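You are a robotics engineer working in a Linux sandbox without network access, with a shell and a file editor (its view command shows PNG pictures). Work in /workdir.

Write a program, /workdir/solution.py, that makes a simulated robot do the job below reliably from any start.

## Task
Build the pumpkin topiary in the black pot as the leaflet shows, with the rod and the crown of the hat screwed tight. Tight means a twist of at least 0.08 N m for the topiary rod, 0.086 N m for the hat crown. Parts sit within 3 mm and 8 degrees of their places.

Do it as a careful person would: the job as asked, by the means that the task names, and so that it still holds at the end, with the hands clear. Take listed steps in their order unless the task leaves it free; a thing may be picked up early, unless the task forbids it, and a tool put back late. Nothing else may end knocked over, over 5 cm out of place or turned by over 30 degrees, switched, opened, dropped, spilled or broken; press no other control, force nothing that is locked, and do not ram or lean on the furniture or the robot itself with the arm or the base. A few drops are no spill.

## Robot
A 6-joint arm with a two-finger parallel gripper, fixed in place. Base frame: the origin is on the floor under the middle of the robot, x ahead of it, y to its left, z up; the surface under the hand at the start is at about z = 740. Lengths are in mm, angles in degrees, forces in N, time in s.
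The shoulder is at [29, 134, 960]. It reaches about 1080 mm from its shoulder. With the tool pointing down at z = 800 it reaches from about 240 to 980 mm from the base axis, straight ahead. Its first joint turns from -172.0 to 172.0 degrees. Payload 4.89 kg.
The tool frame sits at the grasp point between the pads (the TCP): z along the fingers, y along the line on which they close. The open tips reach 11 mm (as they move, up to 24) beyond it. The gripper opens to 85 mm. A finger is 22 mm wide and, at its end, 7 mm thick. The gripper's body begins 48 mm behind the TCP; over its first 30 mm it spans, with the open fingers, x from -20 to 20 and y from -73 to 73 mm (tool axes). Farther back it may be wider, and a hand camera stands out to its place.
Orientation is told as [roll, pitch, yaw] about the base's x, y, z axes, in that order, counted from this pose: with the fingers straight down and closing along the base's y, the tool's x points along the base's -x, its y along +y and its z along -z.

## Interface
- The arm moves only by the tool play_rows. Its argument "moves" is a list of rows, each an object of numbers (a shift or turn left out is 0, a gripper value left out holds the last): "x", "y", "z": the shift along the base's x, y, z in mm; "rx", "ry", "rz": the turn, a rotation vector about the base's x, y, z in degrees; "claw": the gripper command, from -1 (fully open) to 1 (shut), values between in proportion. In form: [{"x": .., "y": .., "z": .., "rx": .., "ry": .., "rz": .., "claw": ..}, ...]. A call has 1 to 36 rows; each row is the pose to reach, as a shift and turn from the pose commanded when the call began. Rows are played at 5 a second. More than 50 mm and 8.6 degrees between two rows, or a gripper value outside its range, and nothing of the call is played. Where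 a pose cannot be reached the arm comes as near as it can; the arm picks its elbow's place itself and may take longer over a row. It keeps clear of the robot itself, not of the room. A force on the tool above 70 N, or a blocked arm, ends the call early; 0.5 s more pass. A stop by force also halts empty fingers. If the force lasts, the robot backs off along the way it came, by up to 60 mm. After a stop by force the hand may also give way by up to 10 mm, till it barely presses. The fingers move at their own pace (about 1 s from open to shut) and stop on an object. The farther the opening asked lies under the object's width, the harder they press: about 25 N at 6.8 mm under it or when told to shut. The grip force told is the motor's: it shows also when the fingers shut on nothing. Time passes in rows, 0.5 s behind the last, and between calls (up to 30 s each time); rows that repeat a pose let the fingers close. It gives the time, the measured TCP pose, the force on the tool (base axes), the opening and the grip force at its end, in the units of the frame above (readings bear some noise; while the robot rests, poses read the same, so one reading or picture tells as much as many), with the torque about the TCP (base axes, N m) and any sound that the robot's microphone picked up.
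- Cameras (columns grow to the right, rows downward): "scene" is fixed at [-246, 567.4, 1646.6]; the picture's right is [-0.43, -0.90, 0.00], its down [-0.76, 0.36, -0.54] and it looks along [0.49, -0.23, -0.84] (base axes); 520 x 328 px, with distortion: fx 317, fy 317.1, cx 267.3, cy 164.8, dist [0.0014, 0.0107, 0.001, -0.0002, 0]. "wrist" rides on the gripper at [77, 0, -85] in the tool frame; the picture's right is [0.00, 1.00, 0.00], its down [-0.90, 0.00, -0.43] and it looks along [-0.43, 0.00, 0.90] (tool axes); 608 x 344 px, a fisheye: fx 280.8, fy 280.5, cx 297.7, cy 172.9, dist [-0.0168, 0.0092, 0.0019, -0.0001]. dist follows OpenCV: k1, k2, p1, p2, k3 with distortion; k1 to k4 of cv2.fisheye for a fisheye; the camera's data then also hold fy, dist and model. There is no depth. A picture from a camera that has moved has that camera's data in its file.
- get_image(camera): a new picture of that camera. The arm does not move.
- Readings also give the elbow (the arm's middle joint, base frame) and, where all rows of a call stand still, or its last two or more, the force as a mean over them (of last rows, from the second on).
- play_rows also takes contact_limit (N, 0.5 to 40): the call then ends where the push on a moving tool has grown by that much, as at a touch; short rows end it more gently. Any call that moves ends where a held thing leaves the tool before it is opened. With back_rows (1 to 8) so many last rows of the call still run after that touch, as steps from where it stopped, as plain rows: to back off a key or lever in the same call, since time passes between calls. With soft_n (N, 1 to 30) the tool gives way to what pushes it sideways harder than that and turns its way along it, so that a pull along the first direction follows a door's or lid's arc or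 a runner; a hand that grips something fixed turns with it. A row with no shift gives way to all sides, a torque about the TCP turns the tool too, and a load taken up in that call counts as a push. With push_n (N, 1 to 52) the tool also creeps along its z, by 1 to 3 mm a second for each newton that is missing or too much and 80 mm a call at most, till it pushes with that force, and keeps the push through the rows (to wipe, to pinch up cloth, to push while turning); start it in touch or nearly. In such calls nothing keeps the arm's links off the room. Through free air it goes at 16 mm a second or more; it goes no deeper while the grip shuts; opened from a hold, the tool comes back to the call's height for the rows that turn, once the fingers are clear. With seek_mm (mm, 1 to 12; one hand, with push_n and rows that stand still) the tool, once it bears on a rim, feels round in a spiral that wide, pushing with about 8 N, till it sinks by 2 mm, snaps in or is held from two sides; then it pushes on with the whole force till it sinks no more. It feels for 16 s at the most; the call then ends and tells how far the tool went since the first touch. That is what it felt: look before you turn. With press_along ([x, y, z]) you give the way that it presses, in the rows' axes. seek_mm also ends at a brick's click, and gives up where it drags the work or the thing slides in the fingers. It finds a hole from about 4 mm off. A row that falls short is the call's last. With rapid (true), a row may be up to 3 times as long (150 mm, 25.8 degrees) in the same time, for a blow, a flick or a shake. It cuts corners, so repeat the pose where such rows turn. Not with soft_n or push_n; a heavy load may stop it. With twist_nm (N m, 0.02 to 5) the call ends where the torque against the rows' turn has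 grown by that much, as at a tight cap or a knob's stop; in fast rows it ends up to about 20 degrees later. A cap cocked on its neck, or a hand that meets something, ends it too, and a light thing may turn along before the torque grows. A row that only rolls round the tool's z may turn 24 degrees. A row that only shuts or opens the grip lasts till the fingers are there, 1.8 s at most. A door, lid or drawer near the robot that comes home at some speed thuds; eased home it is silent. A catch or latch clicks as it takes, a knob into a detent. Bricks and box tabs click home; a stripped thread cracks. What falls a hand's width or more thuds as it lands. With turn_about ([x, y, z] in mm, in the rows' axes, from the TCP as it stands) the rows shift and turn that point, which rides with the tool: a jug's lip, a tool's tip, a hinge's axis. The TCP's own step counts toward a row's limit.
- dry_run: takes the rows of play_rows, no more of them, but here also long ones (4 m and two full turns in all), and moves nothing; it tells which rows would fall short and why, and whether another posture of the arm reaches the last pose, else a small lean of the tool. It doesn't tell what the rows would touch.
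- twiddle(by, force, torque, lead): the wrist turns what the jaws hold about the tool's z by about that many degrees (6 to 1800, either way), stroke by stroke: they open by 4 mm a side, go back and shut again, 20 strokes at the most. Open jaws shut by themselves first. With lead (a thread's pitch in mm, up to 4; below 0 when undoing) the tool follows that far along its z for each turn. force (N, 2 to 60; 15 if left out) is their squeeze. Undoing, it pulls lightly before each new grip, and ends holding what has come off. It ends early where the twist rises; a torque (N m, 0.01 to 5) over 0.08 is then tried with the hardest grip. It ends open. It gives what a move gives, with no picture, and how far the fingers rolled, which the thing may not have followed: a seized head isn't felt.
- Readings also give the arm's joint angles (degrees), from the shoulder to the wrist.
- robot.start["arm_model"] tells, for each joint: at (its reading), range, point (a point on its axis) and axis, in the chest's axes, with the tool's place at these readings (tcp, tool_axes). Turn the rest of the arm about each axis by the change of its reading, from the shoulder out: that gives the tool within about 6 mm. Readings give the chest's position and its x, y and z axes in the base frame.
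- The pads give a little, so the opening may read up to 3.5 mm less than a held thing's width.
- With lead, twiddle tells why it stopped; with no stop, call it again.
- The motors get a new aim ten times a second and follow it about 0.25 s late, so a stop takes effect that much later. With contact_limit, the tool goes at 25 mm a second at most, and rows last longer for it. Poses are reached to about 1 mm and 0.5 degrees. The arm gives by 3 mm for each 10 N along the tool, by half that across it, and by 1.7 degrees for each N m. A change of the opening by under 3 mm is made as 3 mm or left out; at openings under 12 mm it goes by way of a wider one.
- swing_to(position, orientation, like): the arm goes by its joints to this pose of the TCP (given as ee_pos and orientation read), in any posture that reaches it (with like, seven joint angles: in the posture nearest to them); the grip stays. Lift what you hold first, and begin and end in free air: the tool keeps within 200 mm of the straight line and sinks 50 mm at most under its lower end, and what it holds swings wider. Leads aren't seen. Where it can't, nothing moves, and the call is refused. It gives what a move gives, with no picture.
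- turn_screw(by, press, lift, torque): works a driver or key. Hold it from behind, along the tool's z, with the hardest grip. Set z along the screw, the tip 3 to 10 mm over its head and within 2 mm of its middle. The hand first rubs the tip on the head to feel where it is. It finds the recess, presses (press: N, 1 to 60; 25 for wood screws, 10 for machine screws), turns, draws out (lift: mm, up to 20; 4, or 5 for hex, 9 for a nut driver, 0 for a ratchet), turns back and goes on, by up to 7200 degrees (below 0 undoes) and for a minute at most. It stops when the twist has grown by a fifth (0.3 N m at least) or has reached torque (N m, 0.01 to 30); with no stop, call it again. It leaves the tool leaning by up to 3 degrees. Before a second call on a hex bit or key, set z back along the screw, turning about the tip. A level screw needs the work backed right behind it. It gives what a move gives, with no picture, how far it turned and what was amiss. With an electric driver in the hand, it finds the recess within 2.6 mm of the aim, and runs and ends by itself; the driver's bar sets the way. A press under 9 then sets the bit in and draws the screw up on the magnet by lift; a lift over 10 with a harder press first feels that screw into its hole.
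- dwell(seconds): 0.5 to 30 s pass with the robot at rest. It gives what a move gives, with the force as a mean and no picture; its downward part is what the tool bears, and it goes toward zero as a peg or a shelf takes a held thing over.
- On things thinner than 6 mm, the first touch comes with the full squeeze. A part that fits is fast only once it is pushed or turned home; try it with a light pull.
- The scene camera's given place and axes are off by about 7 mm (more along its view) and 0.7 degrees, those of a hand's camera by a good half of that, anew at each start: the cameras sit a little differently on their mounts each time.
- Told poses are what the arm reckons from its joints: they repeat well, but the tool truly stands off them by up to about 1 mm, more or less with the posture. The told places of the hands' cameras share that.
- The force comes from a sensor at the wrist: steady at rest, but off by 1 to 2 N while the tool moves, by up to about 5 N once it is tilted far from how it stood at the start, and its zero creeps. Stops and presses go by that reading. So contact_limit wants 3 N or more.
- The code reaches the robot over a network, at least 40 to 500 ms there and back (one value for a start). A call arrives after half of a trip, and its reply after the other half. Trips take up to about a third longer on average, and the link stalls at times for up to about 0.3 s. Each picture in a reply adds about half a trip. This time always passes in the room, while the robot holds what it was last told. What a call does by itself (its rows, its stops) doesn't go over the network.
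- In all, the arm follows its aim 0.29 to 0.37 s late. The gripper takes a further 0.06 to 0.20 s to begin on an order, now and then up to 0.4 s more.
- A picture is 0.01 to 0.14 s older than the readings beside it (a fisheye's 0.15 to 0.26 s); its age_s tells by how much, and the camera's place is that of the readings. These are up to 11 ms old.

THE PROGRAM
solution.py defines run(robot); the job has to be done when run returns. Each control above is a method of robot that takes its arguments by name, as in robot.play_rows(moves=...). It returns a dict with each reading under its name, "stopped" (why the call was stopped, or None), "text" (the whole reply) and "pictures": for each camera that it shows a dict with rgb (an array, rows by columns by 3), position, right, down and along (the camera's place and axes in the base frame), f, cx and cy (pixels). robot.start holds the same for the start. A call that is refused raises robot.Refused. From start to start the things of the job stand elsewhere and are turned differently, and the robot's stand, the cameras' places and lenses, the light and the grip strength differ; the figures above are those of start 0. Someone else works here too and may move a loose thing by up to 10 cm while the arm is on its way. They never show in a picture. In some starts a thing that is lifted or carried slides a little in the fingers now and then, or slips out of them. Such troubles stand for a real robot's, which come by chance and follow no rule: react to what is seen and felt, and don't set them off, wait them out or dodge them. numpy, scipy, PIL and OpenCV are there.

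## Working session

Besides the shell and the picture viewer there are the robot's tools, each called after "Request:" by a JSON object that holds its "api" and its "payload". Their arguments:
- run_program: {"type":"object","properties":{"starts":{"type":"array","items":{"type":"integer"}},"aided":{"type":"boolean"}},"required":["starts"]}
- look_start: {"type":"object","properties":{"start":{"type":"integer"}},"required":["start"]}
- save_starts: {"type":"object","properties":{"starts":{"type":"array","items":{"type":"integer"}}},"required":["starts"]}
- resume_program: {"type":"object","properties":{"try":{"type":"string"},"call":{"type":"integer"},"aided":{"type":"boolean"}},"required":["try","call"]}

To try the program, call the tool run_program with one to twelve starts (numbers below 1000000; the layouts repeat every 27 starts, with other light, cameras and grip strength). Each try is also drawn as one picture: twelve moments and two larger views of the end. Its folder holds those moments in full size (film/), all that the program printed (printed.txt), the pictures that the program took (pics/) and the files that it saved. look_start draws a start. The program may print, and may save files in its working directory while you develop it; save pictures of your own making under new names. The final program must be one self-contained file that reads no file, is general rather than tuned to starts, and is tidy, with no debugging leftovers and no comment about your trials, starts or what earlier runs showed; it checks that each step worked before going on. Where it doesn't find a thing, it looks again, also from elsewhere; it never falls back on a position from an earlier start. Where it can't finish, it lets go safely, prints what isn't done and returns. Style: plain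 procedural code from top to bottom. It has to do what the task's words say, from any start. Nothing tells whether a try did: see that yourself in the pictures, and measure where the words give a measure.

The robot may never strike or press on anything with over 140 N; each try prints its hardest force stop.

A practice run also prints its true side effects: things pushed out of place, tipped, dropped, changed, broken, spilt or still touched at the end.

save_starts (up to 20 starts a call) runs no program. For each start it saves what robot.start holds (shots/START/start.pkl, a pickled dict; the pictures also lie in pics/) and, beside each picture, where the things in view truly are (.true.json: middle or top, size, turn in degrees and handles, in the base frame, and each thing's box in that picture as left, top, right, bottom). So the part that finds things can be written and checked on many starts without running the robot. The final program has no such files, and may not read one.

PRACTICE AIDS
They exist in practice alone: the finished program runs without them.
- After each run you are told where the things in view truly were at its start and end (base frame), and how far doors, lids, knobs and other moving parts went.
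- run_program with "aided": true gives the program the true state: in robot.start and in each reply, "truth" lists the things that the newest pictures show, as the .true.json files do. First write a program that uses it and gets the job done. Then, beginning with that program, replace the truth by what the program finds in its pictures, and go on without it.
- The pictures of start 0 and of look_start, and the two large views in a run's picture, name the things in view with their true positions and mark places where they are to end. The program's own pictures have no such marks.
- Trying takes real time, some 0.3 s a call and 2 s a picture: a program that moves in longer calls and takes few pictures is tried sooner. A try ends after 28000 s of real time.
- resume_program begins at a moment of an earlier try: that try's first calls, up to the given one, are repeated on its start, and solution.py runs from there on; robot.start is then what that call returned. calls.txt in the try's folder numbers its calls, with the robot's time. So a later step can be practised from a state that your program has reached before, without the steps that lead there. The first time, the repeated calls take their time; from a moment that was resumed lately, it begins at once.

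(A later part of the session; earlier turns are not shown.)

View /workdir/dev/m1.png

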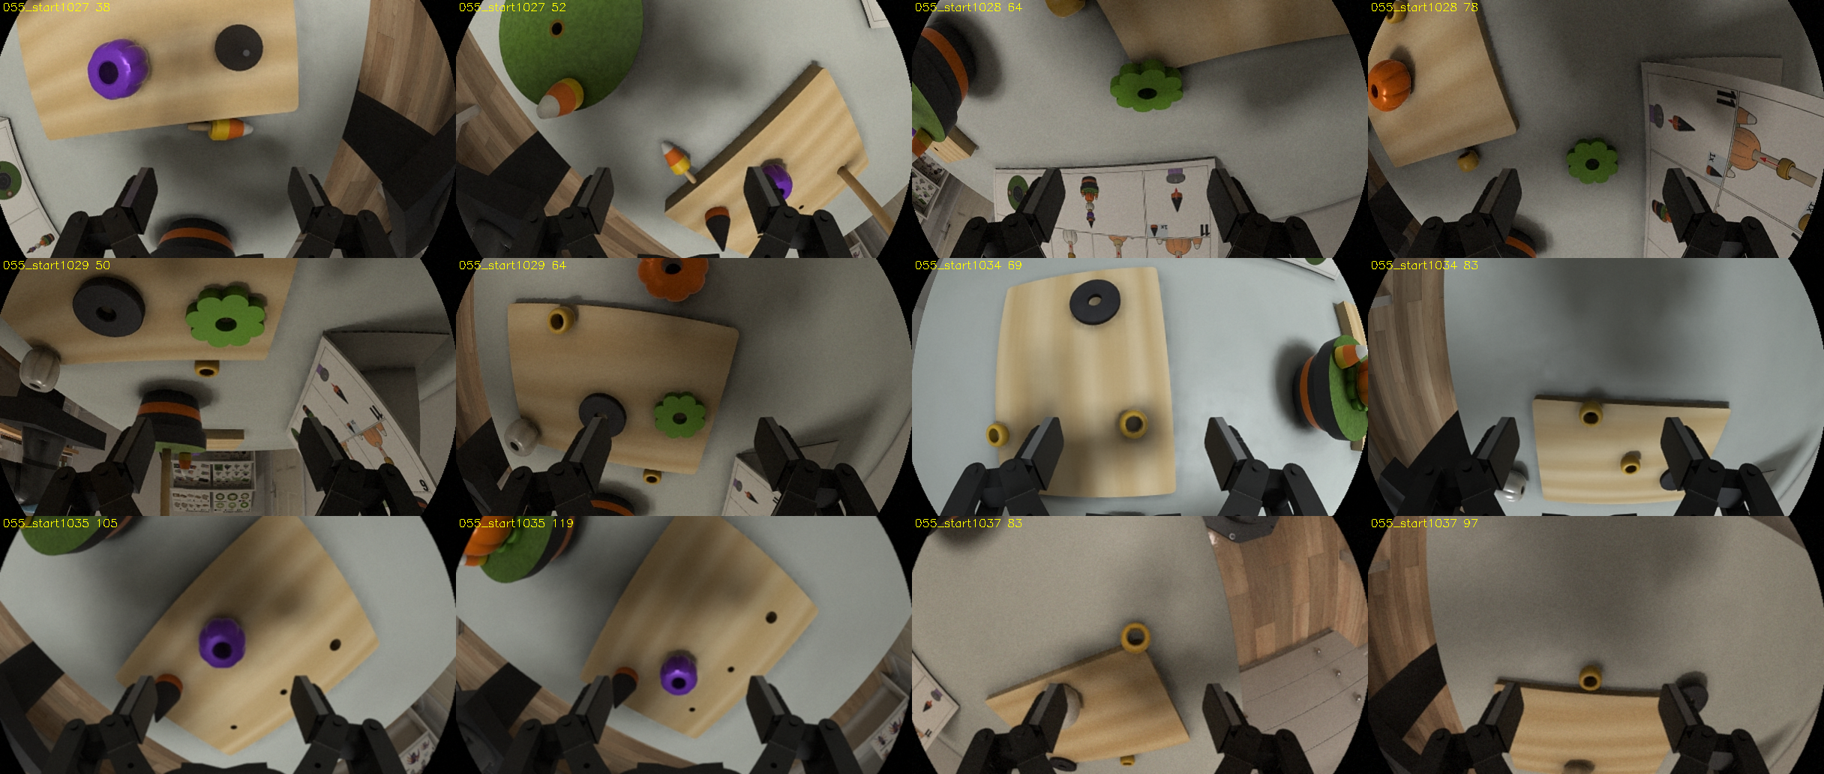

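```bash
cd /workdir; cat > solution.py <<'EOF'
import numpy as np
from scipy.spatial.transform import Rotation
def run(robot):
    s=robot.start
    R=Rotation.from_euler('xyz',s['orientation'],degrees=True).as_matrix()@np.diag([-1.,1,-1])
    print('tool z',R[:,2].round(2),'width',s['grip_width'])
    for k in range(8):
        T=[t['centre'] for t in robot.get_image(camera='wrist')['truth'] if 'small' in t['name']]
        print(s['ee_pos'],s['contact_force'],T)
        if k<7: s=robot.play_rows(moves=[{'z':-5},{'z':-10}],contact_limit=7)
EOF
```

```text
(no output)
```

Request:
{"api": "resume_program", "payload": {"try": "055_start1035", "call": 688, "aided": true}}

```text
start 1035: the program ran to its end; ended at 1185 s after 15 calls; force stops 0; side effects: none; picture: runs/056_start1035/film.png
truly, at the start (base frame, mm): topiary pot middle [512.0, 354.0, 780.0], turned -156.0 degrees; leaf collar middle [400.0, 627.0, 757.0], turned 160.0 degrees; large bored pumpkin middle [171.0, 613.0, 763.0], turned -5.0 degrees; spacer bead middle [307.0, 601.0, 761.0], turned -130.0 degrees; medium bored pumpkin middle [305.0, 477.0, 772.0], turned 112.0 degrees; spacer bead middle [399.0, 536.0, 761.0], turned -34.0 degrees; small bored pumpkin middle [633.0, 203.0, 783.0], turned -45.0 degrees; hat brim middle [279.0, 676.0, 757.0], turned -1.0 degrees; candy corn pick middle [768.0, 107.0, 751.0], turned -46.0 degrees; candy corn pick middle [566.0, 293.0, 751.0], turned 52.0 degrees; topiary rod middle [757.0, 192.0, 841.0], turned -45.0 degrees; hat crown middle [573.0, 143.0, 795.0], turned -45.0 degrees; topiary parts board middle [300.0, 563.0, 746.0], turned -37.0 degrees
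truly, at the end (base frame, mm): topiary pot middle [512.0, 356.0, 780.0], turned -160.0 degrees; small bored pumpkin middle [641.0, 147.0, 783.0], turned -50.0 degrees; topiary rod middle [511.0, 356.0, 908.0], turned -150.0 degrees; hat crown middle [573.0, 143.0, 795.0], turned -45.0 degrees; topiary fittings board middle [665.0, 170.0, 753.0], turned -45.0 degrees; topiary leaflet middle [711.0, 597.0, 873.0], turned -47.0 degrees
tool z [ 0.  0. -1.] width 57.1
[634.6, 202.9, 863.5] [0.2, 0.2, 0.4] [[633.0, 203.0, 783.0]]
[634.9, 203.0, 853.7] [-0.1, 0.3, 0.9] [[641.0, 147.0, 783.0]]
[634.8, 202.9, 843.8] [-0.6, -0.3, 0.8] [[641.0, 147.0, 783.0]]
[634.7, 203.0, 833.8] [-0.1, -0.2, 1.1] [[641.0, 147.0, 783.0]]
[635.0, 202.6, 823.5] [-0.2, 0.4, 1.6] [[641.0, 147.0, 783.0]]
[635.0, 203.1, 813.9] [-0.5, 0.5, 0.6] [[641.0, 147.0, 783.0]]
[634.3, 202.9, 803.6] [-0.5, -0.3, 0.3] [[641.0, 147.0, 783.0]]
[634.3, 202.9, 793.7] [-0.9, 0.9, 0.8] [[641.0, 147.0, 783.0]]
```

```bash
cd /workdir; cp final_v2.py solution.py; md5sum solution.py
```

```text
ecbe1c362afb2c1d751bf661c1b050f3  solution.py
```

```bash
cd /workdir; python3 - <<'EOF'
import glob
from PIL import Image, ImageDraw
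sheet=Image.new('RGB',(4*400,3*344))
for i,s in enumerate(range(1026,1038)):
    P=sorted(glob.glob(f'runs/055_start{s}/pics/*wrist*.png'),key=lambda f:int(f.split('/')[-1].split('_')[0]))
    im=Image.open(P[-2]).convert('RGB').crop((100,0,500,344)); ImageDraw.Draw(im).text((4,4),str(s),fill=(255,255,0))
    sheet.paste(im,(400*(i%4),344*(i//4)))
sheet.save('dev/m2.png')
EOF
cmp solution.py runs/055_start1037/solution.py && echo same; grep -c -E 'note\(|dev_|truth|open\(' solution.py
```

```text
same
0
```

View /workdir/dev/m2.png

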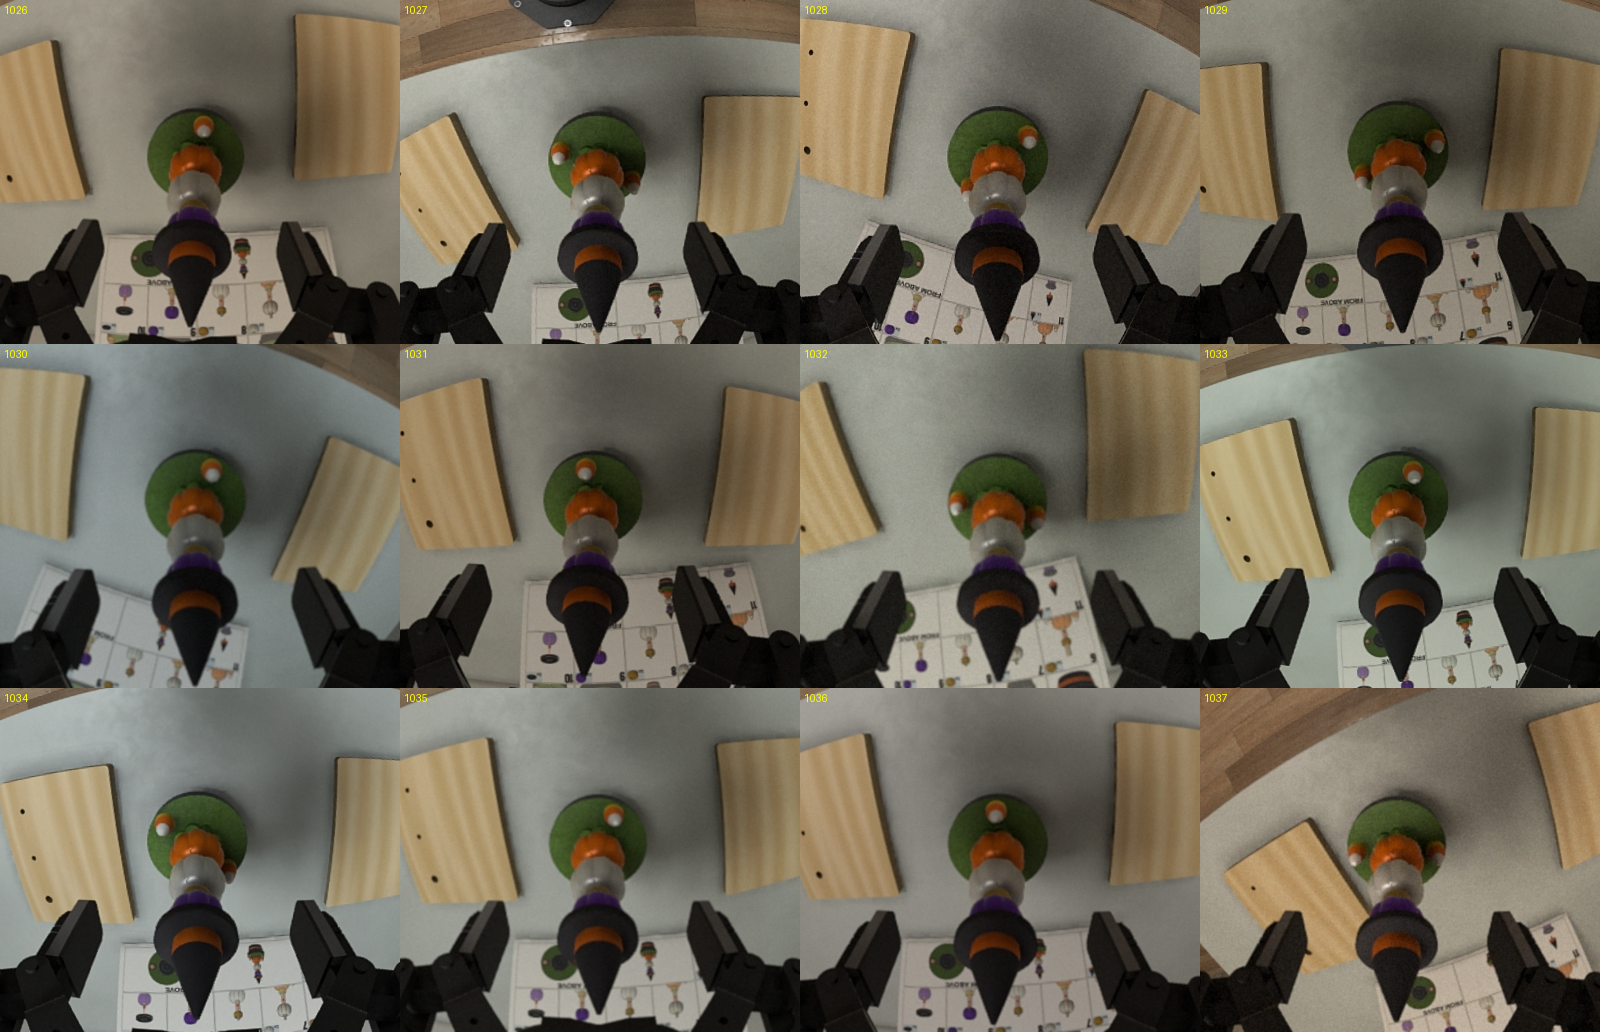

